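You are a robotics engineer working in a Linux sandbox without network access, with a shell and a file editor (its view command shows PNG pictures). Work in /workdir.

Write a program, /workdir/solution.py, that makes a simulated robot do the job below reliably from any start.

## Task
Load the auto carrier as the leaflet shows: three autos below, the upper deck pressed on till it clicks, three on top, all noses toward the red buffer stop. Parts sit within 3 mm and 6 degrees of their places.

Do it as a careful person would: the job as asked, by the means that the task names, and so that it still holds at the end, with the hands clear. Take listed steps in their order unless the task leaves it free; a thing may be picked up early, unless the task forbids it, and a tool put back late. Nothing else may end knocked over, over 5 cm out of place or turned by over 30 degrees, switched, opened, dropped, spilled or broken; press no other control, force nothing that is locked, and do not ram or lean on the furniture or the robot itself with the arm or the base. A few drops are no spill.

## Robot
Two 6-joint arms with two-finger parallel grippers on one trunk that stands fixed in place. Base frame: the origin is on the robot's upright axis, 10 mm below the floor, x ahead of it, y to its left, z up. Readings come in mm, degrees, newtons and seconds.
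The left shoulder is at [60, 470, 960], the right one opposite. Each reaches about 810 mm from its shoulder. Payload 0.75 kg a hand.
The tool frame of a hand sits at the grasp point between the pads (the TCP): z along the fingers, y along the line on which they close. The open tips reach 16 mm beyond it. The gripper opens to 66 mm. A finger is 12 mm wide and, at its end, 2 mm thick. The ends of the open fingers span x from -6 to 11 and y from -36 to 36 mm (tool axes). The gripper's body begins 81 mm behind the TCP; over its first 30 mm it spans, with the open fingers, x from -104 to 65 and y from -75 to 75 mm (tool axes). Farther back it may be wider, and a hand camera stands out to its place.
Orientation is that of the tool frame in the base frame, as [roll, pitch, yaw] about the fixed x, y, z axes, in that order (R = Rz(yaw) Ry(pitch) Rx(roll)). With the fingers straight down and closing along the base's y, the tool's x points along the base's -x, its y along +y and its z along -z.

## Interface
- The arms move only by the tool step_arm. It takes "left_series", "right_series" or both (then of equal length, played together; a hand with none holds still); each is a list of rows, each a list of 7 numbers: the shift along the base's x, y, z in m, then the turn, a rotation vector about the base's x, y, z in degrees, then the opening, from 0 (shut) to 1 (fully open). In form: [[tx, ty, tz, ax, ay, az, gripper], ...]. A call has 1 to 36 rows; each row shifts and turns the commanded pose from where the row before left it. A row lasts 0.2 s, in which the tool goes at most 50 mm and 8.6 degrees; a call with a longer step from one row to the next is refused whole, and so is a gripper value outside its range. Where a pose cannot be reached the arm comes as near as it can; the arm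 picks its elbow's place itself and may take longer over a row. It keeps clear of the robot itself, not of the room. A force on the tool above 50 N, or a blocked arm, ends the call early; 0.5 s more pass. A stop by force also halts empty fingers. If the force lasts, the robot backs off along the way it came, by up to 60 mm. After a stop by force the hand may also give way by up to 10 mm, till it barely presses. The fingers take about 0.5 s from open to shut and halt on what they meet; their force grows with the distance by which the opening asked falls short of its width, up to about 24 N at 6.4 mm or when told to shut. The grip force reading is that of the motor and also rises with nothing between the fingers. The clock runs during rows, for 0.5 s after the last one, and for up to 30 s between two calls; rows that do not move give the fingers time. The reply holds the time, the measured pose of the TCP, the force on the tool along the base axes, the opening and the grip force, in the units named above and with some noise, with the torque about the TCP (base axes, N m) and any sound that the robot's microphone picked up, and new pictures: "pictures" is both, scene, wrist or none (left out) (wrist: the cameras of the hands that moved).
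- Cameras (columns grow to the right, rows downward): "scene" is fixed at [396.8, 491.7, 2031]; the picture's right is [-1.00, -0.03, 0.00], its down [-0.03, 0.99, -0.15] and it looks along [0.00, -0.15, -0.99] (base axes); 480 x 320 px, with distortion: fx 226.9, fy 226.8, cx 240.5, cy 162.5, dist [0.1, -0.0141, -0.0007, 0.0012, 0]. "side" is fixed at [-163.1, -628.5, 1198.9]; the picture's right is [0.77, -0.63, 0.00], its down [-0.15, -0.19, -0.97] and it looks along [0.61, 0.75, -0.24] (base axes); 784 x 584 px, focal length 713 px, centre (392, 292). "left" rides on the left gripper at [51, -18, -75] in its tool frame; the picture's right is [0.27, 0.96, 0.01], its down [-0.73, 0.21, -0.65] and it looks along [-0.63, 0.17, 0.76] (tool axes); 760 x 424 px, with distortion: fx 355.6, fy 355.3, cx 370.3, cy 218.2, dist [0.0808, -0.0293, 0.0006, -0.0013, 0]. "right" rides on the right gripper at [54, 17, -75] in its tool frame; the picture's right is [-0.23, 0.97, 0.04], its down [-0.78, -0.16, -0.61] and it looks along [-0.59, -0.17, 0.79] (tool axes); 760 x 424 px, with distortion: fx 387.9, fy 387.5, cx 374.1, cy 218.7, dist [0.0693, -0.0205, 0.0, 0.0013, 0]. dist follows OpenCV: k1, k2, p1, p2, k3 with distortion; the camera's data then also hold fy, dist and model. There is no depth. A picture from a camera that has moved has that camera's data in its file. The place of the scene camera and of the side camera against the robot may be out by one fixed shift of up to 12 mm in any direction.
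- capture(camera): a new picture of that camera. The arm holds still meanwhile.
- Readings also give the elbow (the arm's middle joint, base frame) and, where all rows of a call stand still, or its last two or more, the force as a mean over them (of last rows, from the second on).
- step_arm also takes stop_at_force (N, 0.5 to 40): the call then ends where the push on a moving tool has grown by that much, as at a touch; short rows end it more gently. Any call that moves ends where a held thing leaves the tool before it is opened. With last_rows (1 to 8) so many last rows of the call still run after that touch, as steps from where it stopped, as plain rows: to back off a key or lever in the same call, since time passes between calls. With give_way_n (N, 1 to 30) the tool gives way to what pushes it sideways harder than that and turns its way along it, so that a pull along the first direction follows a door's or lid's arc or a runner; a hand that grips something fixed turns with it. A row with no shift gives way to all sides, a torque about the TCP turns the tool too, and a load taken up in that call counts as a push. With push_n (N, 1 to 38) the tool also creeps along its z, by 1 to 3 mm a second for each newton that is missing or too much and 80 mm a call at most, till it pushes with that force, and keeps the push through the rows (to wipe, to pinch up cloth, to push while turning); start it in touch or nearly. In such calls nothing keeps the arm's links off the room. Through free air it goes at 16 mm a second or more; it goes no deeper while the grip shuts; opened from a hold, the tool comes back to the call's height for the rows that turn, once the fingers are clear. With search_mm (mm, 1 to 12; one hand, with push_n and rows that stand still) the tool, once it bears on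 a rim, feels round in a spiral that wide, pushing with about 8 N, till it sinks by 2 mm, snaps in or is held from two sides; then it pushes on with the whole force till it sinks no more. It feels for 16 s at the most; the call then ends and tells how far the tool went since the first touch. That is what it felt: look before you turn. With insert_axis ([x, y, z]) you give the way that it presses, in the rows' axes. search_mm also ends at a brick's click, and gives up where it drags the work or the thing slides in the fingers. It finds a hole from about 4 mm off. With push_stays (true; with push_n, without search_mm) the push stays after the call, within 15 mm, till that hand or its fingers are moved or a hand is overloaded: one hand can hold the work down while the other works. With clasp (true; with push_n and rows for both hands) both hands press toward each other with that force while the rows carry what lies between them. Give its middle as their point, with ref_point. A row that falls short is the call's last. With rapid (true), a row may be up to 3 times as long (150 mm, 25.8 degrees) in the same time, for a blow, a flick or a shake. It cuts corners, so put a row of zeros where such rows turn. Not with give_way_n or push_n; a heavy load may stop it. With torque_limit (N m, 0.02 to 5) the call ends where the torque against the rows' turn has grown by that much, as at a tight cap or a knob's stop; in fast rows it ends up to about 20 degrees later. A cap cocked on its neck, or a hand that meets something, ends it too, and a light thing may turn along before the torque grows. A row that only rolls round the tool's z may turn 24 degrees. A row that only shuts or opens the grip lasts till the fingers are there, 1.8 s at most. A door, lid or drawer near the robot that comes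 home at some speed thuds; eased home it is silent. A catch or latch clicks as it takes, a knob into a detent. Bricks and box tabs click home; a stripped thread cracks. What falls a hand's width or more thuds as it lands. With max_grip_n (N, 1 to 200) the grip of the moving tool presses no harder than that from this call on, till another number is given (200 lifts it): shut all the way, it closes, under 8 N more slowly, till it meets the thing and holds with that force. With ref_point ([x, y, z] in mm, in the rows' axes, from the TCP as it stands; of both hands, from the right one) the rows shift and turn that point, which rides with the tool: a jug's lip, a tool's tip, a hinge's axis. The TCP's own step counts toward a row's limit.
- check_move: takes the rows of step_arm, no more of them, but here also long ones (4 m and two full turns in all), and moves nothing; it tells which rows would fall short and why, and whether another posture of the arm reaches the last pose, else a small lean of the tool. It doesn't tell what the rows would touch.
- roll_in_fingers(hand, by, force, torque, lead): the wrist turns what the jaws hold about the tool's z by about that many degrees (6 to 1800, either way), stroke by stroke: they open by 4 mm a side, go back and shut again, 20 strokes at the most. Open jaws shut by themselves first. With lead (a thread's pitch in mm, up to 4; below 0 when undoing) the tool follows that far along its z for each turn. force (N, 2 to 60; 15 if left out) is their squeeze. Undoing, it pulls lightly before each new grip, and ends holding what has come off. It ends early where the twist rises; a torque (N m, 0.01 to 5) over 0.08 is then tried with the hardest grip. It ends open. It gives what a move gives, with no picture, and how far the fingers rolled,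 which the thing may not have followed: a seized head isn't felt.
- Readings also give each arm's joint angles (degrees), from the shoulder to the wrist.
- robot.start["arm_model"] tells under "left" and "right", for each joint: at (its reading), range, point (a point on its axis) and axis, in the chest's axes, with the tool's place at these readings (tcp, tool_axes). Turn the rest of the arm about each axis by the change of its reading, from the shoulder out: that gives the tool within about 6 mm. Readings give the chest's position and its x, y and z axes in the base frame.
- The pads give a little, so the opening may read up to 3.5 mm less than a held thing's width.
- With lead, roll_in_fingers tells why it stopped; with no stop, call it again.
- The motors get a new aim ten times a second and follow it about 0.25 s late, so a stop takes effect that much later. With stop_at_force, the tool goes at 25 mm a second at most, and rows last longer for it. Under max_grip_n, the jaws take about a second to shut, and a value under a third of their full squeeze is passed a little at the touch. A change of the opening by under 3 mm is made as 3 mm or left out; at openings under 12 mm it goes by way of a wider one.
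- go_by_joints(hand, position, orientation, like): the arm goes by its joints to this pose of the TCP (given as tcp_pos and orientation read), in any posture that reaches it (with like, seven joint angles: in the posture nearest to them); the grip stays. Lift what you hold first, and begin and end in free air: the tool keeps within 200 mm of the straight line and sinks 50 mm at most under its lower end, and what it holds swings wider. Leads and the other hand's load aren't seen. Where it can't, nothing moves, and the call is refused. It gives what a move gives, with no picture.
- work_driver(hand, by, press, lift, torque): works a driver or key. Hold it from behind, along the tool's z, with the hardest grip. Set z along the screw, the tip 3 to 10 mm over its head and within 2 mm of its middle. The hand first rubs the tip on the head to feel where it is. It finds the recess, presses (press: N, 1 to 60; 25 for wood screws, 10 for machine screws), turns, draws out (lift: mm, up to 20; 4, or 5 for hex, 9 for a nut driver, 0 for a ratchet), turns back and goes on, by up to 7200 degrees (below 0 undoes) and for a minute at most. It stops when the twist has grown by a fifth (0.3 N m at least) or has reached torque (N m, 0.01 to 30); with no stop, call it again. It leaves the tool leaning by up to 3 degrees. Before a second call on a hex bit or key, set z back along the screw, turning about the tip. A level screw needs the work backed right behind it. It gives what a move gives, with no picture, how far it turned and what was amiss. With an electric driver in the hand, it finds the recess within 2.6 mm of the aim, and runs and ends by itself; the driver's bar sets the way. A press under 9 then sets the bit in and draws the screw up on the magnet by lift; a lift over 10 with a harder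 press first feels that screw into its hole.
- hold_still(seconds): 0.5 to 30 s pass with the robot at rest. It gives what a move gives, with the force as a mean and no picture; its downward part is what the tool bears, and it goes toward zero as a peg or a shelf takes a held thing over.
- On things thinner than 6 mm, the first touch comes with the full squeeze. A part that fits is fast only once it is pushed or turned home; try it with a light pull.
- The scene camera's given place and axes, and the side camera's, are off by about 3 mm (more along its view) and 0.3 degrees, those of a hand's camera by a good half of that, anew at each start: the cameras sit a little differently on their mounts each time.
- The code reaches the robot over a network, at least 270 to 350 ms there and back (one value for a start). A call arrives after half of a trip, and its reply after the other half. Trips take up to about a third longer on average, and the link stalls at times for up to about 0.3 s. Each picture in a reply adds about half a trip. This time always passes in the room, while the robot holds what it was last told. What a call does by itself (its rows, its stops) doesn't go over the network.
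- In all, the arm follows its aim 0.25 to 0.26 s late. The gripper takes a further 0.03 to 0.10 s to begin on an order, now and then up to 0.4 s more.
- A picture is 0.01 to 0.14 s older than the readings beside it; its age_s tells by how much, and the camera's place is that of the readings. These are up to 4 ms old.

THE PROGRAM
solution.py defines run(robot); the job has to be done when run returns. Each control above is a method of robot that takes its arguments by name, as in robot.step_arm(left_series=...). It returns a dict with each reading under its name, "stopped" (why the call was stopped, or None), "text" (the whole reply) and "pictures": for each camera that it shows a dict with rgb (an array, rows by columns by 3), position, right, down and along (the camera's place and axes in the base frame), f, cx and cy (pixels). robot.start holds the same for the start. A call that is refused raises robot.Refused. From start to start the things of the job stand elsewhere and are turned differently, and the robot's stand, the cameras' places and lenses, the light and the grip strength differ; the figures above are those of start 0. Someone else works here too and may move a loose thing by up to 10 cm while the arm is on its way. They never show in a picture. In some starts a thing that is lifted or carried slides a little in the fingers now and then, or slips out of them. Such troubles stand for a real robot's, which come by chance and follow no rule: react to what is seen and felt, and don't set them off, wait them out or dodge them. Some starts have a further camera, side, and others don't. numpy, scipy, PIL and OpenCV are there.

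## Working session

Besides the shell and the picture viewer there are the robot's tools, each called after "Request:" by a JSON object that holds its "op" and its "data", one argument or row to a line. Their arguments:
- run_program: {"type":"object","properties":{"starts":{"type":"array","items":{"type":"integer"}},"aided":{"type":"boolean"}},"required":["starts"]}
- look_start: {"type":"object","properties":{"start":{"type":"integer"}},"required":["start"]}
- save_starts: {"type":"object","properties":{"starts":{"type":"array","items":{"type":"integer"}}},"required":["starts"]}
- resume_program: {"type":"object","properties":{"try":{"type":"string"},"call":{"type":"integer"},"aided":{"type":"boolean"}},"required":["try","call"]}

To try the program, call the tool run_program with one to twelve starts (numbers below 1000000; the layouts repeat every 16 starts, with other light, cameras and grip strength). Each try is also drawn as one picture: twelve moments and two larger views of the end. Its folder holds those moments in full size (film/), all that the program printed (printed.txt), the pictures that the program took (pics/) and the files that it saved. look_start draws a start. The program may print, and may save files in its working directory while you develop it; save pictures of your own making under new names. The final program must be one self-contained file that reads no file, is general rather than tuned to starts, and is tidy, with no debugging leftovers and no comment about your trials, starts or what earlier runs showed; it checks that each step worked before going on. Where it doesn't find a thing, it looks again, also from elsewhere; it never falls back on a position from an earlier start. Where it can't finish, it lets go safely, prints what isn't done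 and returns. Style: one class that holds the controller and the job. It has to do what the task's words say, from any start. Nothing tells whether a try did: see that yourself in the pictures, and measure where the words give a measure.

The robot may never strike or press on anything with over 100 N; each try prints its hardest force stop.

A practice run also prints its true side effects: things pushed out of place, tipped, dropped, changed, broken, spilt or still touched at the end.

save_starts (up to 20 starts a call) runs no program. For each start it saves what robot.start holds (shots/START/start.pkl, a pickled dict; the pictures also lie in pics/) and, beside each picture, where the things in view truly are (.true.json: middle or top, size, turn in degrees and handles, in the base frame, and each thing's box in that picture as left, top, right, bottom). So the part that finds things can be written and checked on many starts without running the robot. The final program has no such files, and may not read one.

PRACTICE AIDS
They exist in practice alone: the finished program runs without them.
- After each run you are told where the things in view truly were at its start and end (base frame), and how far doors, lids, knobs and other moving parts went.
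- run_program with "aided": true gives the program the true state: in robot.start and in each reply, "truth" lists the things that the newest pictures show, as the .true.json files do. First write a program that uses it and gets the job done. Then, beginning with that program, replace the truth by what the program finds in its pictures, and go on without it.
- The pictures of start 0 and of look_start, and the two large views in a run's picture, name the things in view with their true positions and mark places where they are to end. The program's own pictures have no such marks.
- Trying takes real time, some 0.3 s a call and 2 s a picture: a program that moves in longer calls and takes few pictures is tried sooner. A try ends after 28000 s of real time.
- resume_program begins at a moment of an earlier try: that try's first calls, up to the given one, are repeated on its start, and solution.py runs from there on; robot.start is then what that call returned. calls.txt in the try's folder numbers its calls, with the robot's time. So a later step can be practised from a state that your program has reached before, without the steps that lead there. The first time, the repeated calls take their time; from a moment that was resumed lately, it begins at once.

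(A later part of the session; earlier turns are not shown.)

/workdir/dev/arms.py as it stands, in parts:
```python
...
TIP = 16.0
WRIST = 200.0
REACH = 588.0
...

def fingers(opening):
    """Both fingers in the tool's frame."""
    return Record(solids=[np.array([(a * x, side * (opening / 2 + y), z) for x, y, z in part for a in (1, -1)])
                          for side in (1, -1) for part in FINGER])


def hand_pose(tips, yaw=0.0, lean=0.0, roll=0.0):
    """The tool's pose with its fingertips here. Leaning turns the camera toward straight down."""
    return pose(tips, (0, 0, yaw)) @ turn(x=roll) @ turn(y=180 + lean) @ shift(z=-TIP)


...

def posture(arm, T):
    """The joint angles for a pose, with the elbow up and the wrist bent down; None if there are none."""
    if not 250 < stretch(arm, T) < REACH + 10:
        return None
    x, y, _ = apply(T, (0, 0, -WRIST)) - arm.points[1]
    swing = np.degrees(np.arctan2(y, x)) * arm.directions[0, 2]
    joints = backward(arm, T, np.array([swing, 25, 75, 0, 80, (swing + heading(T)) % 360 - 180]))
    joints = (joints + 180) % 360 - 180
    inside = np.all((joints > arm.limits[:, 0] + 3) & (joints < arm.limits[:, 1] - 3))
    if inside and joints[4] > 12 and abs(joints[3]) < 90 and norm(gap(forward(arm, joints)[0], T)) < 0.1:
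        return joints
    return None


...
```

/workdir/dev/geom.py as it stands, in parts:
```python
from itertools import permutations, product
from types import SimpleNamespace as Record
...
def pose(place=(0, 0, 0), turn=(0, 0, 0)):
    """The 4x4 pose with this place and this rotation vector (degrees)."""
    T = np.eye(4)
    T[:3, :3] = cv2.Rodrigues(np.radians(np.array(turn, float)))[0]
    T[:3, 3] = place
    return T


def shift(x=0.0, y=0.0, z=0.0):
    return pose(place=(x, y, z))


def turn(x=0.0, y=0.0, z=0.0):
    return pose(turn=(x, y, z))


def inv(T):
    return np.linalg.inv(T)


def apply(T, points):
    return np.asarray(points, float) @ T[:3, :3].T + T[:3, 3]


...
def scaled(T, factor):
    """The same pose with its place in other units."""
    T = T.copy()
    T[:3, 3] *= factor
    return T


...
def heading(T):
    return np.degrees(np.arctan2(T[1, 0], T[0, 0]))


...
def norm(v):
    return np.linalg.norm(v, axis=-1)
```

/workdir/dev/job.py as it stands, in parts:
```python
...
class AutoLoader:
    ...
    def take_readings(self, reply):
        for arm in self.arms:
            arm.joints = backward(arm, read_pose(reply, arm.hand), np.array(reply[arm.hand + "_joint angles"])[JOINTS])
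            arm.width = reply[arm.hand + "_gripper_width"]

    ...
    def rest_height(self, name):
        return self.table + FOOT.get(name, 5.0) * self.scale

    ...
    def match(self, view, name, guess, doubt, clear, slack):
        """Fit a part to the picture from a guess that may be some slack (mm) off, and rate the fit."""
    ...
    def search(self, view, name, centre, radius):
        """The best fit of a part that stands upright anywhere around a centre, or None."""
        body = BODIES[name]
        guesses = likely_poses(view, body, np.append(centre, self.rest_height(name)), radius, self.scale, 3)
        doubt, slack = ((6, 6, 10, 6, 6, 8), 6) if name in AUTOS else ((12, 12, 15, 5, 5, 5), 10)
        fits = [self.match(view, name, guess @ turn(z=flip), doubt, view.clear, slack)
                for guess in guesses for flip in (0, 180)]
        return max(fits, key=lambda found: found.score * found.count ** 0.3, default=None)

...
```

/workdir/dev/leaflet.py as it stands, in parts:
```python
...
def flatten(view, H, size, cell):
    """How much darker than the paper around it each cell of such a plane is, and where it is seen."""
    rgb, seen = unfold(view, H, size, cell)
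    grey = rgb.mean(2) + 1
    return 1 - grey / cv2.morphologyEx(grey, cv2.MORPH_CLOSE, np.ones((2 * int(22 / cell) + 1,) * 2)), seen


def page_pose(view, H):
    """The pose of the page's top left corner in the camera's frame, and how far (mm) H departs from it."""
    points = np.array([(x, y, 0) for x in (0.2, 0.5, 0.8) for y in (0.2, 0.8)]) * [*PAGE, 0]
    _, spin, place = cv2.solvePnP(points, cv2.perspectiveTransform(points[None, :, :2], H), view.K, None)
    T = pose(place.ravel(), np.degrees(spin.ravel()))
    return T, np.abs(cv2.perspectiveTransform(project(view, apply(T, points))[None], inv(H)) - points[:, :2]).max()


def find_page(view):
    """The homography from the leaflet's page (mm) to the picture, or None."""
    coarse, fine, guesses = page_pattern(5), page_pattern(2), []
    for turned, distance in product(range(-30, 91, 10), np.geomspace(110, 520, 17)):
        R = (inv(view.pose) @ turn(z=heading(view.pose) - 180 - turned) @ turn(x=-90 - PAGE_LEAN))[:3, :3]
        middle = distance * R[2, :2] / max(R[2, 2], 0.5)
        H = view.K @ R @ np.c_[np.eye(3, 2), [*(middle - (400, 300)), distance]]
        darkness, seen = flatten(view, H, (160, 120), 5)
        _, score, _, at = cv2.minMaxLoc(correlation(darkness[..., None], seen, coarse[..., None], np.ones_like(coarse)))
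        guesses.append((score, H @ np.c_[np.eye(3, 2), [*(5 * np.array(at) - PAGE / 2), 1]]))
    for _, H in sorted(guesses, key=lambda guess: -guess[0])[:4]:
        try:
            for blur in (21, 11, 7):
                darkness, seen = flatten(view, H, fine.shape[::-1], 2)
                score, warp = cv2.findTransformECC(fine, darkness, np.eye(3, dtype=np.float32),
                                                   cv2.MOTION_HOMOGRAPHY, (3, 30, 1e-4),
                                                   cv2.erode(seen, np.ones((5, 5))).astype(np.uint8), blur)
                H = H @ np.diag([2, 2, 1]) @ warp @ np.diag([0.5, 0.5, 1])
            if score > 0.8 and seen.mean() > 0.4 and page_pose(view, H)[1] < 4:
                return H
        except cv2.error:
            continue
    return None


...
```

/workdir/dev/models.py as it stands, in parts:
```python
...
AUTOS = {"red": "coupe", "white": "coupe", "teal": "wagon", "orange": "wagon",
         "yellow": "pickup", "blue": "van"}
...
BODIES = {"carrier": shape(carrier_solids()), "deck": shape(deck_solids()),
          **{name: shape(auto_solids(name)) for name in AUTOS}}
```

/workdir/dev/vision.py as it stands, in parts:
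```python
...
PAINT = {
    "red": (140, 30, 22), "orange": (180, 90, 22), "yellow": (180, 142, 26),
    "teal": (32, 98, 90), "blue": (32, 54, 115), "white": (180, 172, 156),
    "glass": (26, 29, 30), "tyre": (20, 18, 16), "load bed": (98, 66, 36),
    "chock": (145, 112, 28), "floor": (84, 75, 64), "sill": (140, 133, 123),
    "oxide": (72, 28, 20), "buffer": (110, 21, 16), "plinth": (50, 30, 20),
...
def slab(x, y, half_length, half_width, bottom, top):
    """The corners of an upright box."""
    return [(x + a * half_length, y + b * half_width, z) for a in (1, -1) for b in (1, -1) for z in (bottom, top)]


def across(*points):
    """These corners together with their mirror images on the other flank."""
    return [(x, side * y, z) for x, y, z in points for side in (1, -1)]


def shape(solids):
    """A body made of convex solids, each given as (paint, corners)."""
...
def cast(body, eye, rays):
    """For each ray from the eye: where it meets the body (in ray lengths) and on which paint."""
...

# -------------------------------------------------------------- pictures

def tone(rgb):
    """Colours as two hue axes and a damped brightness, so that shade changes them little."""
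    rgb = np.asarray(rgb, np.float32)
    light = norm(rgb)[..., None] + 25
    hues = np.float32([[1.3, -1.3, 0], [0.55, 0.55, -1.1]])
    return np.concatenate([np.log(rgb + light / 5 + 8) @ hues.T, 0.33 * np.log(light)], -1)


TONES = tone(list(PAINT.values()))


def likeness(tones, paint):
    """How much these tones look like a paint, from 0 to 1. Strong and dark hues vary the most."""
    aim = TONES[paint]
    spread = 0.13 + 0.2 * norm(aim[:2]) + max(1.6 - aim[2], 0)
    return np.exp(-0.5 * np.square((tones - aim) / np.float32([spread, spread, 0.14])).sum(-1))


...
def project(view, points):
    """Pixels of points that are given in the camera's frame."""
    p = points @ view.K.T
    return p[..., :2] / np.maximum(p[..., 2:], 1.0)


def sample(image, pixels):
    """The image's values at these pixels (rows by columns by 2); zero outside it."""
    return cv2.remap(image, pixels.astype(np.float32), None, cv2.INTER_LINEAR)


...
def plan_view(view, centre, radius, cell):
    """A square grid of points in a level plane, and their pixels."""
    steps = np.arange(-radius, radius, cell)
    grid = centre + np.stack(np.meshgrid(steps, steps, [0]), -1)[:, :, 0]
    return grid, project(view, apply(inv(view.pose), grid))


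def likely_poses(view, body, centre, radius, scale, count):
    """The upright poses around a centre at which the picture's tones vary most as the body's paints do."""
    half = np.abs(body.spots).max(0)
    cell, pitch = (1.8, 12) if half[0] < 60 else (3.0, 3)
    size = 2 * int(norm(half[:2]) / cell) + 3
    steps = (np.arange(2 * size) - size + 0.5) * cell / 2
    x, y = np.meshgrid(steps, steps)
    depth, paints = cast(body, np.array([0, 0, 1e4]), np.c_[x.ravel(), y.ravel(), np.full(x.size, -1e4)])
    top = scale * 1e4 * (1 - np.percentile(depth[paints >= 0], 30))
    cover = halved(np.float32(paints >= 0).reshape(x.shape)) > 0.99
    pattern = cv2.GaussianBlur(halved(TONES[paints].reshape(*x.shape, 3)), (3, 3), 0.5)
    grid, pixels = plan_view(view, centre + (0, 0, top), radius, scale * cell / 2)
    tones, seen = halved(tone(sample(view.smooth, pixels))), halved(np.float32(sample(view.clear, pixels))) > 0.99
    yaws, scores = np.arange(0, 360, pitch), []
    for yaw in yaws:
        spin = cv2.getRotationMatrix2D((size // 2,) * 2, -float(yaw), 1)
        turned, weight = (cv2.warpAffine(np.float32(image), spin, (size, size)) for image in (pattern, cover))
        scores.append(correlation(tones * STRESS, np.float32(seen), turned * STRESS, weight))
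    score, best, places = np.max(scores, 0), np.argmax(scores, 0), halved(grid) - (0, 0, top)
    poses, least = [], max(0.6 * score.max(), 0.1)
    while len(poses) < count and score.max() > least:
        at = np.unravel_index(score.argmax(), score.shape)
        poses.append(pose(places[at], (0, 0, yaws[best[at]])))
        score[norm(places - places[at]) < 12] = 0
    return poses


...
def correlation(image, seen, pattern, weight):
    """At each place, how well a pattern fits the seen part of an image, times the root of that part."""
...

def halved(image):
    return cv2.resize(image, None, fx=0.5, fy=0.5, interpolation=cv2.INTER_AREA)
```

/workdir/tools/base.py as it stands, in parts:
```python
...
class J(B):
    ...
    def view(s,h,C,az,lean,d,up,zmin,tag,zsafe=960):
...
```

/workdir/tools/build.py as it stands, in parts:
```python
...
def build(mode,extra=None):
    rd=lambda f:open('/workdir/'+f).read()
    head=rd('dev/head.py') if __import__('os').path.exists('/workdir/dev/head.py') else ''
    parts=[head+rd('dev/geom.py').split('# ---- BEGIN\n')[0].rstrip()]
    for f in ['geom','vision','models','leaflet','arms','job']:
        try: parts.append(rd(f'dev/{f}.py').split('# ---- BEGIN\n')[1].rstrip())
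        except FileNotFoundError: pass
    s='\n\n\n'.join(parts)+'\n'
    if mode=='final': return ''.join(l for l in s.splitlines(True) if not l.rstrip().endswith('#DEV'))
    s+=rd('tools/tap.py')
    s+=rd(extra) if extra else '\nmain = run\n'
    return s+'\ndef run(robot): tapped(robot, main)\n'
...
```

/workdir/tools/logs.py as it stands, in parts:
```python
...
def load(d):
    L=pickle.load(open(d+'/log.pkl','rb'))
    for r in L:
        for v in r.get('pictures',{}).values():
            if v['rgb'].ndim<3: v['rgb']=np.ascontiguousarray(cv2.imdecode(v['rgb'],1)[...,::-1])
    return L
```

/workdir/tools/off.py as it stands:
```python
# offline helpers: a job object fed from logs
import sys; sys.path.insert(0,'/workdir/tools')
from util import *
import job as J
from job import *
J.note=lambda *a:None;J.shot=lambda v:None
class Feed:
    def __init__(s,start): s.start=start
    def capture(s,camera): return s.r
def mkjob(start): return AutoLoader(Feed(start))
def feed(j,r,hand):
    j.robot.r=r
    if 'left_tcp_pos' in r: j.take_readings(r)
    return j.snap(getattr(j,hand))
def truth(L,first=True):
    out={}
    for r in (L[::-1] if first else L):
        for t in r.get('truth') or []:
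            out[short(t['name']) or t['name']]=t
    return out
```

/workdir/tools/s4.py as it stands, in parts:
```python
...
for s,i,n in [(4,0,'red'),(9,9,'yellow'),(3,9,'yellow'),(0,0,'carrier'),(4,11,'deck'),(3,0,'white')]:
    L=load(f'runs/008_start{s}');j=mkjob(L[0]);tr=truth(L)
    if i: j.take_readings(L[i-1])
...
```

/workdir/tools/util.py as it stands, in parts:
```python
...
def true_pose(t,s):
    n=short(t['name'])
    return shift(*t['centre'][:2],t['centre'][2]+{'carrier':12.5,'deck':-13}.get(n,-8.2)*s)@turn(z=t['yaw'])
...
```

View /workdir/view/a.png

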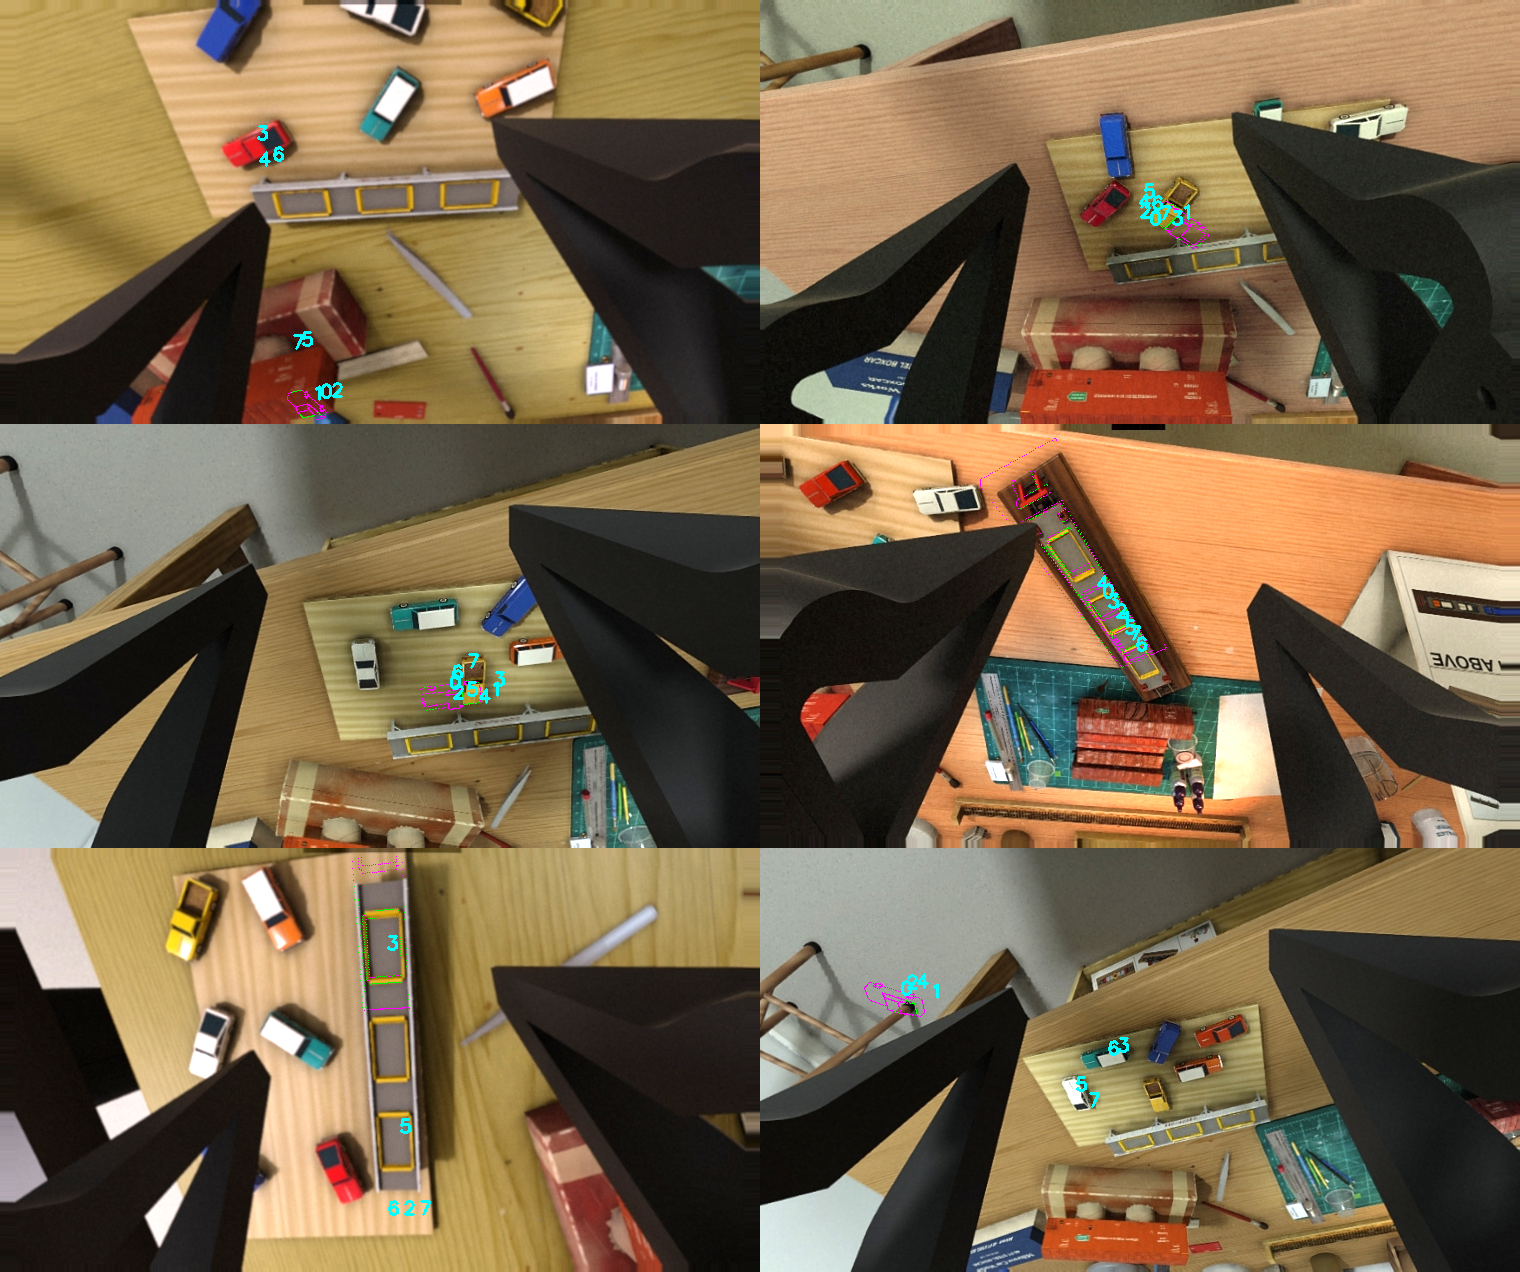

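```bash
cd /workdir && export OMP_NUM_THREADS=1 OPENBLAS_NUM_THREADS=1 && python3 - <<'E'
s=open('dev/vision.py').read()
a=s.index('def likely_poses');b=s.index('def halved')
s=s[:a]+'''def likely_poses(view, body, centre, radius, scale, count, side=0):
    """The poses around a centre at which a body's paints explain the picture better than the ground does.

    The body stands upright, or lies rolled over by the angle side.
    """
    half = np.abs(body.spots).max(0)
    cell, pitch = (1.8, 12) if half[0] < 60 else (3.0, 3)
    size = 2 * int(norm(half) / cell) + 3
    steps = (np.arange(2 * size) - size + 0.5) * cell / 2
    x, y = np.meshgrid(steps, steps)
    lying = turn(x=side)
    lying[2, 3] = -apply(lying, body.spots)[:, 2].min() * (side != 0)
    near = np.abs(y) < norm(half[1:])
    depth, paints = cast(body, apply(inv(lying), (0, 0, 1e4)),
                         np.c_[x[near], y[near], np.full(near.sum(), -1e4)] @ lying[:3, :3])
    top = scale * 1e4 * (1 - np.percentile(depth[paints >= 0], 30))
    grid, pixels = plan_view(view, centre + (0, 0, top), radius, scale * cell / 2)
    rgb, seen = sample(view.smooth, pixels), sample(view.clear, pixels)
    if not seen.any():
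        return []
    rgb[seen == 0] = np.median(rgb[seen > 0], 0)
    tones = tone(rgb)
    ground = tone(cv2.medianBlur(rgb.astype(np.uint8), 2 * int(6 * half[1] / cell) + 1))
    odd = np.minimum(norm((tones - ground) * STRESS), 0.8)
    layers = []
    for paint in np.unique(paints[paints >= 0]):
        stencil = np.zeros(x.shape, np.float32)
        stencil[near] = paints == paint
        gain = odd - 0.8 * np.minimum(norm((tones - TONES[paint]) * STRESS), 1.2)
        layers.append((halved(gain * seen), halved(stencil)))
    yaws, scores = np.arange(0, 360, pitch), []
    for yaw in yaws:
        spin = cv2.getRotationMatrix2D((size // 2,) * 2, -float(yaw), 1)
        scores.append(sum(cv2.filter2D(layer, -1, cv2.warpAffine(stencil, spin, (size, size)),
                                       borderType=cv2.BORDER_CONSTANT) for layer, stencil in layers))
    score, best, places = np.max(scores, 0), np.argmax(scores, 0), halved(grid) - (0, 0, top)
    poses, least = [], max(0.4 * score.max(), 1)
    while len(poses) < count and score.max() > least:
        at = np.unravel_index(score.argmax(), score.shape)
        poses.append(pose(places[at], (0, 0, yaws[best[at]])) @ scaled(lying, scale))
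        score[norm(places - places[at]) < 15] = 0
    return poses


'''+s[b:]
s=s.replace('''TONES = tone(list(PAINT.values()))
''','''TONES = tone(list(PAINT.values()))
STRESS = np.float32([1, 1, 1.7])
''')
open('dev/vision.py','w').write(s)
s=open('dev/leaflet.py').read()
s=s.replace("""        darkness, seen = flatten(view, H, (160, 120), 5)
        _, score, _, at = cv2.minMaxLoc(correlation(darkness[..., None], seen, coarse[..., None], np.ones_like(coarse)))""","        _, score, _, at = cv2.minMaxLoc(correlation(*flatten(view, H, (160, 120), 5), coarse))")
s=s.replace('def page_pose','''def correlation(image, seen, pattern):
    """At each place, how well a pattern fits the seen part of an image, weighted by how much of it is seen."""
    def over(a, b):
        return cv2.filter2D(a, -1, b / b.size, borderType=cv2.BORDER_CONSTANT)

    flat = np.ones_like(pattern)
    n = np.maximum(over(seen, flat), 0.01)
    a, b = over(image * seen, flat) / n, over(seen, pattern) / n
    spread = (over(image ** 2 * seen, flat) / n - a ** 2 + 0.003) * (over(seen, pattern ** 2) / n - b ** 2 + 0.003)
    return (over(image * seen, pattern) / n - a * b) * np.sqrt(n / np.abs(spread))


def page_pose''')
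open('dev/leaflet.py','w').write(s)
s=open('dev/job.py').read()
a=s.index("        doubt, slack = ((6");b=s.index("        return max(fits")
s=s[:a]+'''        doubt, slack, sizes = ((6, 6, 12, 6, 6, 8), 6, [0]) if name in AUTOS else ((12, 12, 15, 5, 5, 5), 10, [-1, 0, 1])
        fits = [self.match(view, name, shift(*0.06 * size * (guess - view.pose)[:3, 3]) @ guess @ turn(z=flip),
                           doubt, view.clear, slack)
                for guess, size, flip in product(guesses, sizes, [0] if name == "deck" else [0, 180])]
'''+s[b:]
s=s.replace("found.count ** 0.3","found.count ** 0.5")
open('dev/job.py','w').write(s)
E
time python3 tools/s3.py
```

```text
auto True 144 median 0.44
    0.17 0.67 0.61 20 10 9 blue 13 2 vis 0.41
    0.20 0.57 0.35 144 9 11 red 26 4 vis 0.93
    0.20 0.68 0.30 91 9 0 red 29 5 vis 1.00
    0.20 0.44 0.46 71 1 0 yellow 17 0 vis 0.74
    0.21 0.41 0.52 58 3 0 white 17 2 vis 1.00
    0.22 0.57 0.38 133 6 0 red 10 2 vis 1.00
auto False 64 median 0.04
    0.36 0.78 0.47 97 9 9 teal 4 8 vis 0.30
    0.21 0.57 0.38 269 2 11 teal 226 22 vis 1.00
    0.20 0.47 0.51 42 3 9 blue 16 10 vis 0.28
    0.20 0.48 0.42 141 8 0 white 91 172 vis 0.23
    0.20 0.67 0.30 81 1 11 orange 223 73 vis 0.00
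    0.20 0.57 0.34 192 10 0 orange 127 9 vis 1.00
 missed [(0, 11, 'white', 63), (2, 11, 'teal', 100), (3, 0, 'yellow', 100), (3, 9, 'yellow', 100), (6, 0, 'yellow', 100), (6, 9, 'yellow', 100), (7, 11, 'white', 100), (8, 0, 'yellow', 100), (8, 11, 'orange', 100), (8, 11, 'blue', 69), (9, 0, 'yellow', 100), (9, 9, 'yellow', 100), (9, 11, 'yellow', 81), (10, 0, 'orange', 100), (10, 0, 'yellow', 83), (10, 9, 'yellow', 60), (10, 11, 'white', 100), (10, 11, 'orange', 100), (11, 11, 'orange', 100)]
deck True 23 median 0.54
    0.28 0.66 0.43 178 6 0 deck 21 1 vis 0.83
    0.39 0.73 0.54 172 3 9 deck 13 0 vis 0.68
    0.40 0.68 0.58 197 7 0 deck 35 7 vis 0.98
    0.42 0.65 0.66 154 3 0 deck 18 1 vis 1.00
    0.43 0.72 0.59 223 7 9 deck 30 7 vis 0.92
    0.43 0.76 0.57 114 6 9 deck 21 0 vis 0.44
deck False 12 median 0.05
    0.10 0.19 0.50 80 10 9 deck 251 5 vis 0.86
    0.08 0.23 0.37 47 10 11 deck 249 2 vis 0.01
    0.07 0.29 0.32 40 9 11 deck 336 12 vis 0.33
    0.06 0.10 0.54 56 2 9 deck 249 1 vis 0.89
    0.05 0.21 0.31 40 10 0 deck 242 87 vis 0.98
    0.05 0.11 0.52 42 11 0 deck 322 8 vis 0.70
 missed [(1, 0, 'deck', 61), (2, 9, 'deck', 89), (8, 9, 'deck', 74), (9, 0, 'deck', 67), (9, 9, 'deck', 61), (10, 0, 'deck', 97), (10, 9, 'deck', 86), (11, 0, 'deck', 70)]
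carrier True 9 median 0.48
    0.35 0.59 0.58 312 9 0 carrier 32 1 vis 0.91
    0.42 0.61 0.68 363 5 0 carrier 3 1 vis 0.98
    0.45 0.60 0.74 139 3 3 carrier 7 1 vis 0.26
    0.47 0.66 0.70 360 1 0 carrier 24 1 vis 0.92
    0.48 0.65 0.74 321 4 0 carrier 12 1 vis 1.00
    0.49 0.65 0.76 415 8 0 carrier 12 2 vis 0.77
carrier False 39 median 0.02
    0.48 0.64 0.74 284 2 0 carrier 13 178 vis 0.62
    0.44 0.56 0.78 338 11 0 carrier 42 3 vis 0.89
    0.33 0.59 0.56 106 9 3 carrier 36 0 vis 0.12
    0.17 0.63 0.68 20 7 5 carrier 318 93 vis 0.00
    0.08 0.21 0.37 51 1 7 carrier 83 58 vis 0.36
    0.08 0.20 0.47 41 11 7 carrier 92 23 vis 0.02
 missed [(2, 0, 'carrier', 61), (3, 0, 'carrier', 69), (7, 0, 'carrier', 77), (11, 0, 'carrier', 89)]
real	1m58.917s
user	3m47.192s
sys	0m3.249s
```

```bash
cd /workdir && export OMP_NUM_THREADS=1 OPENBLAS_NUM_THREADS=1 && python3 - <<'E'
s=open('dev/vision.py').read()
a=s.index('    rgb, seen = sample(view.smooth, pixels), sample(view.clear, pixels)');b=s.index('    score, best, places')
s=s[:a]+'''    tones, seen = tone(sample(view.smooth, pixels)), cv2.erode(sample(view.clear, pixels), np.ones((3, 3)))
    kinds, counts = np.unique(paints[paints >= 0], return_counts=True)
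    stencils = np.zeros((*x.shape, len(kinds)), np.float32)
    stencils[near] = paints[:, None] == kinds
    likes = np.dstack([likeness(tones, paint) - PA[0] for paint in kinds])
    layers = cv2.split(halved(np.dstack([likes, grain(tones * STRESS * PA[1])]) * seen[..., None]))
    yaws, scores = np.arange(0, 360, pitch), []
    for yaw in yaws:
        turned = cv2.warpAffine(stencils, cv2.getRotationMatrix2D((size - 0.5,) * 2, -float(yaw), 1), x.shape)
        lines = grain(3 * turned)
        pattern = halved(np.dstack([turned / np.sqrt(counts) / np.sqrt(counts).sum(), PA[2] * lines / np.square(lines).sum()]))
        scores.append(sum(cv2.filter2D(layer, -1, part, borderType=cv2.BORDER_CONSTANT)
                          for layer, part in zip(layers, cv2.split(pattern))))
'''+s[b:]
s=s.replace("max(0.4 * score.max(), 1)","max(0.5 * score.max(), 0.05)")
s=s.replace('def halved','''PA = [0.2, 8, 1.0, 1.2]


def grain(image):
    """Where an image has edges, the cosine and sine of twice their direction."""
    x, y = cv2.Sobel(image, -1, 1, 0) / 4, cv2.Sobel(image, -1, 0, 1) / 4
    field = np.dstack([(x * x - y * y).sum(2), 2 * (x * y).sum(2)]) / (1 + (x * x + y * y).sum(2, keepdims=True))
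    return cv2.GaussianBlur(field, (0, 0), PA[3])


def halved''')
open('dev/vision.py','w').write(s)
E
cat > tools/s5.py <<'E'
from off import *
import vision
from multiprocessing import Pool
def one(s):
    out=[]
    L=load(f'runs/008_start{s}');j=mkjob(L[0]);tr=truth(L)
    for i,r in enumerate(L):
        if 'left_tcp_pos' in r: j.take_readings(r)
        for hand,names,c in (('right',[*AUTOS,'deck'],(460,-110.)),('left',['carrier'],(470,250.))):
          if hand in r['pictures']:
            v=feed(j,r,hand)
            for n in names:
                if n not in tr or (n in('blue','teal') and s%3): continue
                U=inv(v.pose)@true_pose(tr[n],1);vis=sample(v.clear,project(v,apply(U,BODIES[n].spots))[None]).mean()
                if vis<.6: continue
                G=likely_poses(v,BODIES[n],np.append(c,j.rest_height(n)),260,1,6)
                ok=[norm(g[:2,3]-tr[n]['centre'][:2])<48 and abs((heading(g)-tr[n]['yaw']+90)%180-90)<17 for g in G]
                out.append(((ok+[0]*(6-len(G))+[1]).index(1),s,i,n))
    return out
for pa in sys.argv[1:]:
    vision.PA[:]=eval(pa);t=time.time()
    R=sum(Pool(2).map(one,range(12)),[])
    print(pa,np.bincount([r[0] for r in R]),[r for r in R if r[0]>1],'%.2fs'%((time.time()-t)*2/len(R)),flush=True)
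E
python3 tools/s5.py .2,8,1,1.2 .2,8,2,1.2 .2,4,2,1.2 .2,8,1,2
```

```text
.2,8,1,1.2 [118  20   3   2   1   1   5] [(3, 0, 9, 'white'), (6, 0, 11, 'white'), (6, 1, 0, 'yellow'), (2, 2, 9, 'orange'), (6, 4, 0, 'white'), (2, 4, 11, 'orange'), (3, 5, 11, 'red'), (2, 6, 0, 'yellow'), (5, 9, 9, 'white'), (6, 10, 0, 'yellow'), (6, 10, 9, 'yellow'), (4, 10, 11, 'orange')] 0.93s
.2,8,2,1.2 [91 28 13  4  3  1 10] [(6, 0, 9, 'white'), (6, 0, 11, 'white'), (6, 1, 0, 'yellow'), (2, 1, 9, 'red'), (3, 2, 9, 'orange'), (3, 2, 11, 'orange'), (3, 2, 11, 'yellow'), (2, 3, 0, 'white'), (3, 3, 0, 'orange'), (2, 3, 0, 'yellow'), (2, 3, 9, 'yellow'), (4, 3, 11, 'orange'), (6, 4, 0, 'white'), (6, 4, 11, 'white'), (6, 4, 11, 'orange'), (6, 5, 11, 'red'), (2, 6, 0, 'red'), (2, 6, 0, 'yellow'), (4, 7, 11, 'white'), (4, 9, 0, 'teal'), (2, 9, 0, 'yellow'), (6, 9, 9, 'white'), (2, 9, 9, 'yellow'), (2, 9, 11, 'red'), (2, 9, 11, 'white'), (2, 9, 11, 'orange'), (2, 10, 0, 'white'), (6, 10, 0, 'yellow'), (6, 10, 9, 'yellow'), (5, 10, 11, 'orange'), (2, 11, 9, 'white')] 0.91s
.2,4,2,1.2 [94 24 14  4  2  3  9] [(5, 0, 9, 'white'), (6, 0, 11, 'white'), (6, 1, 0, 'yellow'), (3, 2, 9, 'orange'), (3, 2, 11, 'orange'), (2, 2, 11, 'yellow'), (2, 3, 0, 'white'), (2, 3, 0, 'yellow'), (2, 3, 9, 'yellow'), (3, 3, 11, 'orange'), (6, 4, 0, 'white'), (6, 4, 11, 'white'), (6, 4, 11, 'orange'), (6, 5, 11, 'red'), (2, 5, 11, 'orange'), (2, 6, 0, 'red'), (5, 6, 0, 'yellow'), (2, 6, 9, 'yellow'), (4, 7, 11, 'white'), (2, 9, 0, 'teal'), (4, 9, 0, 'yellow'), (6, 9, 9, 'white'), (3, 9, 9, 'yellow'), (2, 9, 11, 'red'), (2, 9, 11, 'white'), (2, 9, 11, 'orange'), (2, 9, 11, 'yellow'), (2, 10, 0, 'orange'), (6, 10, 0, 'yellow'), (6, 10, 9, 'yellow'), (5, 10, 11, 'orange'), (2, 11, 9, 'white')] 0.97s
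.2,8,1,2 [112  21   6   0   1   1   9] [(6, 0, 9, 'white'), (6, 0, 11, 'white'), (6, 1, 0, 'yellow'), (2, 2, 9, 'orange'), (2, 3, 11, 'orange'), (6, 4, 0, 'white'), (6, 4, 11, 'white'), (6, 4, 11, 'orange'), (5, 5, 11, 'red'), (2, 6, 0, 'yellow'), (2, 9, 0, 'teal'), (6, 9, 9, 'white'), (2, 10, 0, 'orange'), (6, 10, 0, 'yellow'), (6, 10, 9, 'yellow'), (4, 10, 11, 'orange'), (2, 11, 9, 'white')] 0.92s
```

```bash
cd /workdir && export OMP_NUM_THREADS=1 OPENBLAS_NUM_THREADS=1 && python3 tools/s5.py .2,8,.5,1.2 .2,8,.3,1.2 .2,14,.5,.8 .3,14,.3,.8
```

```text
.2,8,.5,1.2 [128  14   4   0   1   1   2] [(4, 0, 11, 'white'), (6, 1, 0, 'yellow'), (2, 2, 9, 'orange'), (2, 4, 0, 'white'), (2, 10, 0, 'orange'), (5, 10, 0, 'yellow'), (6, 10, 9, 'yellow'), (2, 10, 11, 'orange')] 0.93s
.2,8,.3,1.2 [133  10   2   1   1   0   3] [(6, 1, 0, 'yellow'), (3, 5, 9, 'deck'), (4, 9, 0, 'deck'), (2, 10, 0, 'orange'), (6, 10, 0, 'yellow'), (6, 10, 9, 'yellow'), (2, 10, 11, 'orange')] 0.91s
.2,14,.5,.8 [132  13   2   1   0   0   2] [(3, 0, 11, 'white'), (6, 1, 0, 'yellow'), (2, 10, 0, 'orange'), (6, 10, 9, 'yellow'), (2, 10, 11, 'orange')] 0.93s
.3,14,.3,.8 [139   5   3   0   0   0   3] [(6, 1, 0, 'yellow'), (6, 9, 0, 'deck'), (2, 10, 0, 'orange'), (2, 10, 0, 'yellow'), (6, 10, 9, 'yellow'), (2, 10, 11, 'orange')] 1.01s
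```

```bash
cd /workdir && export OMP_NUM_THREADS=1 OPENBLAS_NUM_THREADS=1 && python3 - <<'E'
s=open('dev/vision.py').read()
s=s.replace("PA = [0.2, 8, 1.0, 1.2]\n\n\n","").replace("PA[0]","0.25").replace("PA[1]","14").replace("PA[3]","0.8")
s=s.replace("""        pattern = halved(np.dstack([turned / np.sqrt(counts) / np.sqrt(counts).sum(), PA[2] * lines / np.square(lines).sum()]))""",
"""        pattern = halved(np.dstack([turned / np.sqrt(counts) / np.sqrt(counts).sum(),
                                    0.4 * lines / np.square(lines).sum()]))""")
s=s.replace("a body's paints explain the picture better than the ground does.","the picture's paints and edges lie most as a body's do.")
open('dev/vision.py','w').write(s)

s=open('dev/geom.py').read()
s=s.replace("from itertools","from functools import cache\nfrom itertools",1)
open('dev/geom.py','w').write(s)

s=open('dev/arms.py').read()
s=s.replace('''

def fingers(''','''GRIPPER = across((25, 75, -81), (-25, 75, -81), (66, 42, -61), (70, 42, -90), (-104, 45, -105), (-104, 45, -150),
                 (45, 75, -130), (-45, 75, -130), (45, 45, -240), (-45, 45, -240))


def fingers(''',1)
s=s.replace('''def hand_pose(''','''@cache
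def bulk(name, size):
    """The room that a part of this scale takes up, or a hand with this opening."""
    if name == "hand":
        blocks = [GRIPPER, *fingers(size).solids]
    elif name == "carrier":
        blocks = size * np.array([slab(0, 0, 150, 35, -33, -19), slab(0, 0, 135, 18.3, -19, 3)])
    else:
        x, y, z = size * np.abs(BODIES[name].spots).max(0)
        blocks = [slab(0, 0, x, y, 0, z)]
    return shape([("tyre", block) for block in blocks])


def distance(one, A, other, B):
    """About how far apart two bodies are at these poses; below zero where they overlap."""
    def outside(points, body):
        return np.maximum.reduceat(points @ body.planes[:, :3].T + body.planes[:, 3], body.first, axis=1).min()

    T = inv(B) @ A
    return min(outside(apply(T, one.spots[::3]), other), outside(apply(inv(T), other.spots[::3]), one))


def tips(T):
    return apply(T, (0, 0, TIP))


def hand_pose(''',1).replace("def hand_pose(tips,","def hand_pose(place,").replace("return pose(tips, (0","return pose(place, (0")
s=s.replace('''def posture(''','''def raised(arm, T, height):
    """The pose T with the fingertips at least this high, drawn toward the shoulder as far as it must be."""
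    T = shift(z=max(height - tips(T)[2], 0)) @ T
    x, y, z = apply(T, (0, 0, -WRIST)) - arm.points[1]
    excess = max(1 - np.sqrt(max(REACH ** 2 - z ** 2, 0)) / np.hypot(x, y), 0)
    return shift(-excess * x, -excess * y) @ T


def posture(''',1)
open('dev/arms.py','w').write(s)
E
python3 - <<'E'
import sys; sys.path.insert(0,'/workdir/tools')
from off import *
L=load('/workdir/runs/008_start0');j=mkjob(L[0]);print(j.left.limits,j.right.limits, j.left.points, j.left.home)
print(L[2]['text'][:900]); print([k for k in L[2] if k!='truth'])
for v in [(290,400,50,-15),(270,470,35,-20),(280,400,70,-15),(240,460,55,-20),(330,430,25,-15),(280,530,10,-18),(300,340,55,-20)]:
    print(v,posture(j.left,hand_pose((*v[:2],1100),*v[2:])))
E
```

```text
[[-175.  175.]
 [-104.   70.]
 [   2.  178.]
 [-175.  175.]
 [-105.  126.]
 [-175.  175.]] [[-175.  175.]
 [-104.   70.]
 [   2.  178.]
 [-175.  175.]
 [-105.  126.]
 [-175.  175.]] [[  59.9  470.1  912. ]
 [  59.9  470.1  960.1]
 [ 103.9  419.  1258.4]
 [ 232.2  269.9 1294.7]
 [ 296.3  195.4 1312.8]
 [ 294.9  197.  1208.1]] [ 49.28   1.51  78.05   0.   101.61  49.09]
time_s: 4.7
left_tcp_pos: [284.7, 398.5, 1108.7]
left_orientation: [-179.5, 15.4, -130.2]
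left_ft_force: [4.8, -2.9, 5.0]
left_wrist_torque: [-0.01, 0.09, -0.13]
left_gripper_width: 65.9
left_finger_force: 0.1
left_joint angles: [30.4, -25.8, 0.0, 107.1, -15.1, 95.3, 78.2]
left_elbow: [-6.0, 509.1, 1256.1]
right_tcp_pos: [280.9, -64.3, 1053.0]
right_orientation: [-179.0, -0.6, -179.5]
right_ft_force: [1.8, 3.0, 2.0]
right_wrist_torque: [-0.06, 0.12, 0.03]
right_gripper_width: 65.9
right_finger_force: 0.0
right_joint angles: [61.4, 22.2, 0.0, 60.6, 0.1, 98.4, 60.9]
right_elbow: [141.2, -321.9, 1215.0]
left joints allow a turn about the tool's z of: [250.0, -90.0]
chest position: [-0.1, 0.1, 960.1]
chest axes: [[1.0, 0.0, 0.0], [0.0, 1.0, 0.0], [0.0, 0.0, 1.0]]
['stopped', 'text', 'time_s', 'left_tcp_pos', 'left_orientation', 'left_ft_force', 'left_wrist_torque', 'left_gripper_width', 'left_finger_force', 'left_joint angles', 'left_elbow', 'right_tcp_pos', 'right_orientation', 'right_ft_force', 'right_wrist_torque', 'right_gripper_width', 'right_finger_force', 'right_joint angles', 'right_elbow', "left joints allow a turn about the tool's z of", 'chest position', 'chest axes', 'pictures', 'call']
(290, 400, 50, -15) [ 30.16 -24.65 104.9  -14.83  96.9   77.96]
(270, 470, 35, -20) [ 15.82 -37.71 114.44 -15.34  90.34  48.94]
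(280, 400, 70, -15) [ 31.36 -22.65 103.35 -14.98 101.91  98.55]
(240, 460, 55, -20) [ 27.1  -37.85 114.51 -20.06  99.86  77.99]
(330, 430, 25, -15) [ 16.18 -23.92 104.35  -9.78  88.24  40.47]
(280, 530, 10, -18) [-17.38 -36.43 113.27   2.28  85.36  -7.25]
(300, 340, 55, -20) [ 43.92 -15.53  98.32 -20.    99.82  95.89]
```

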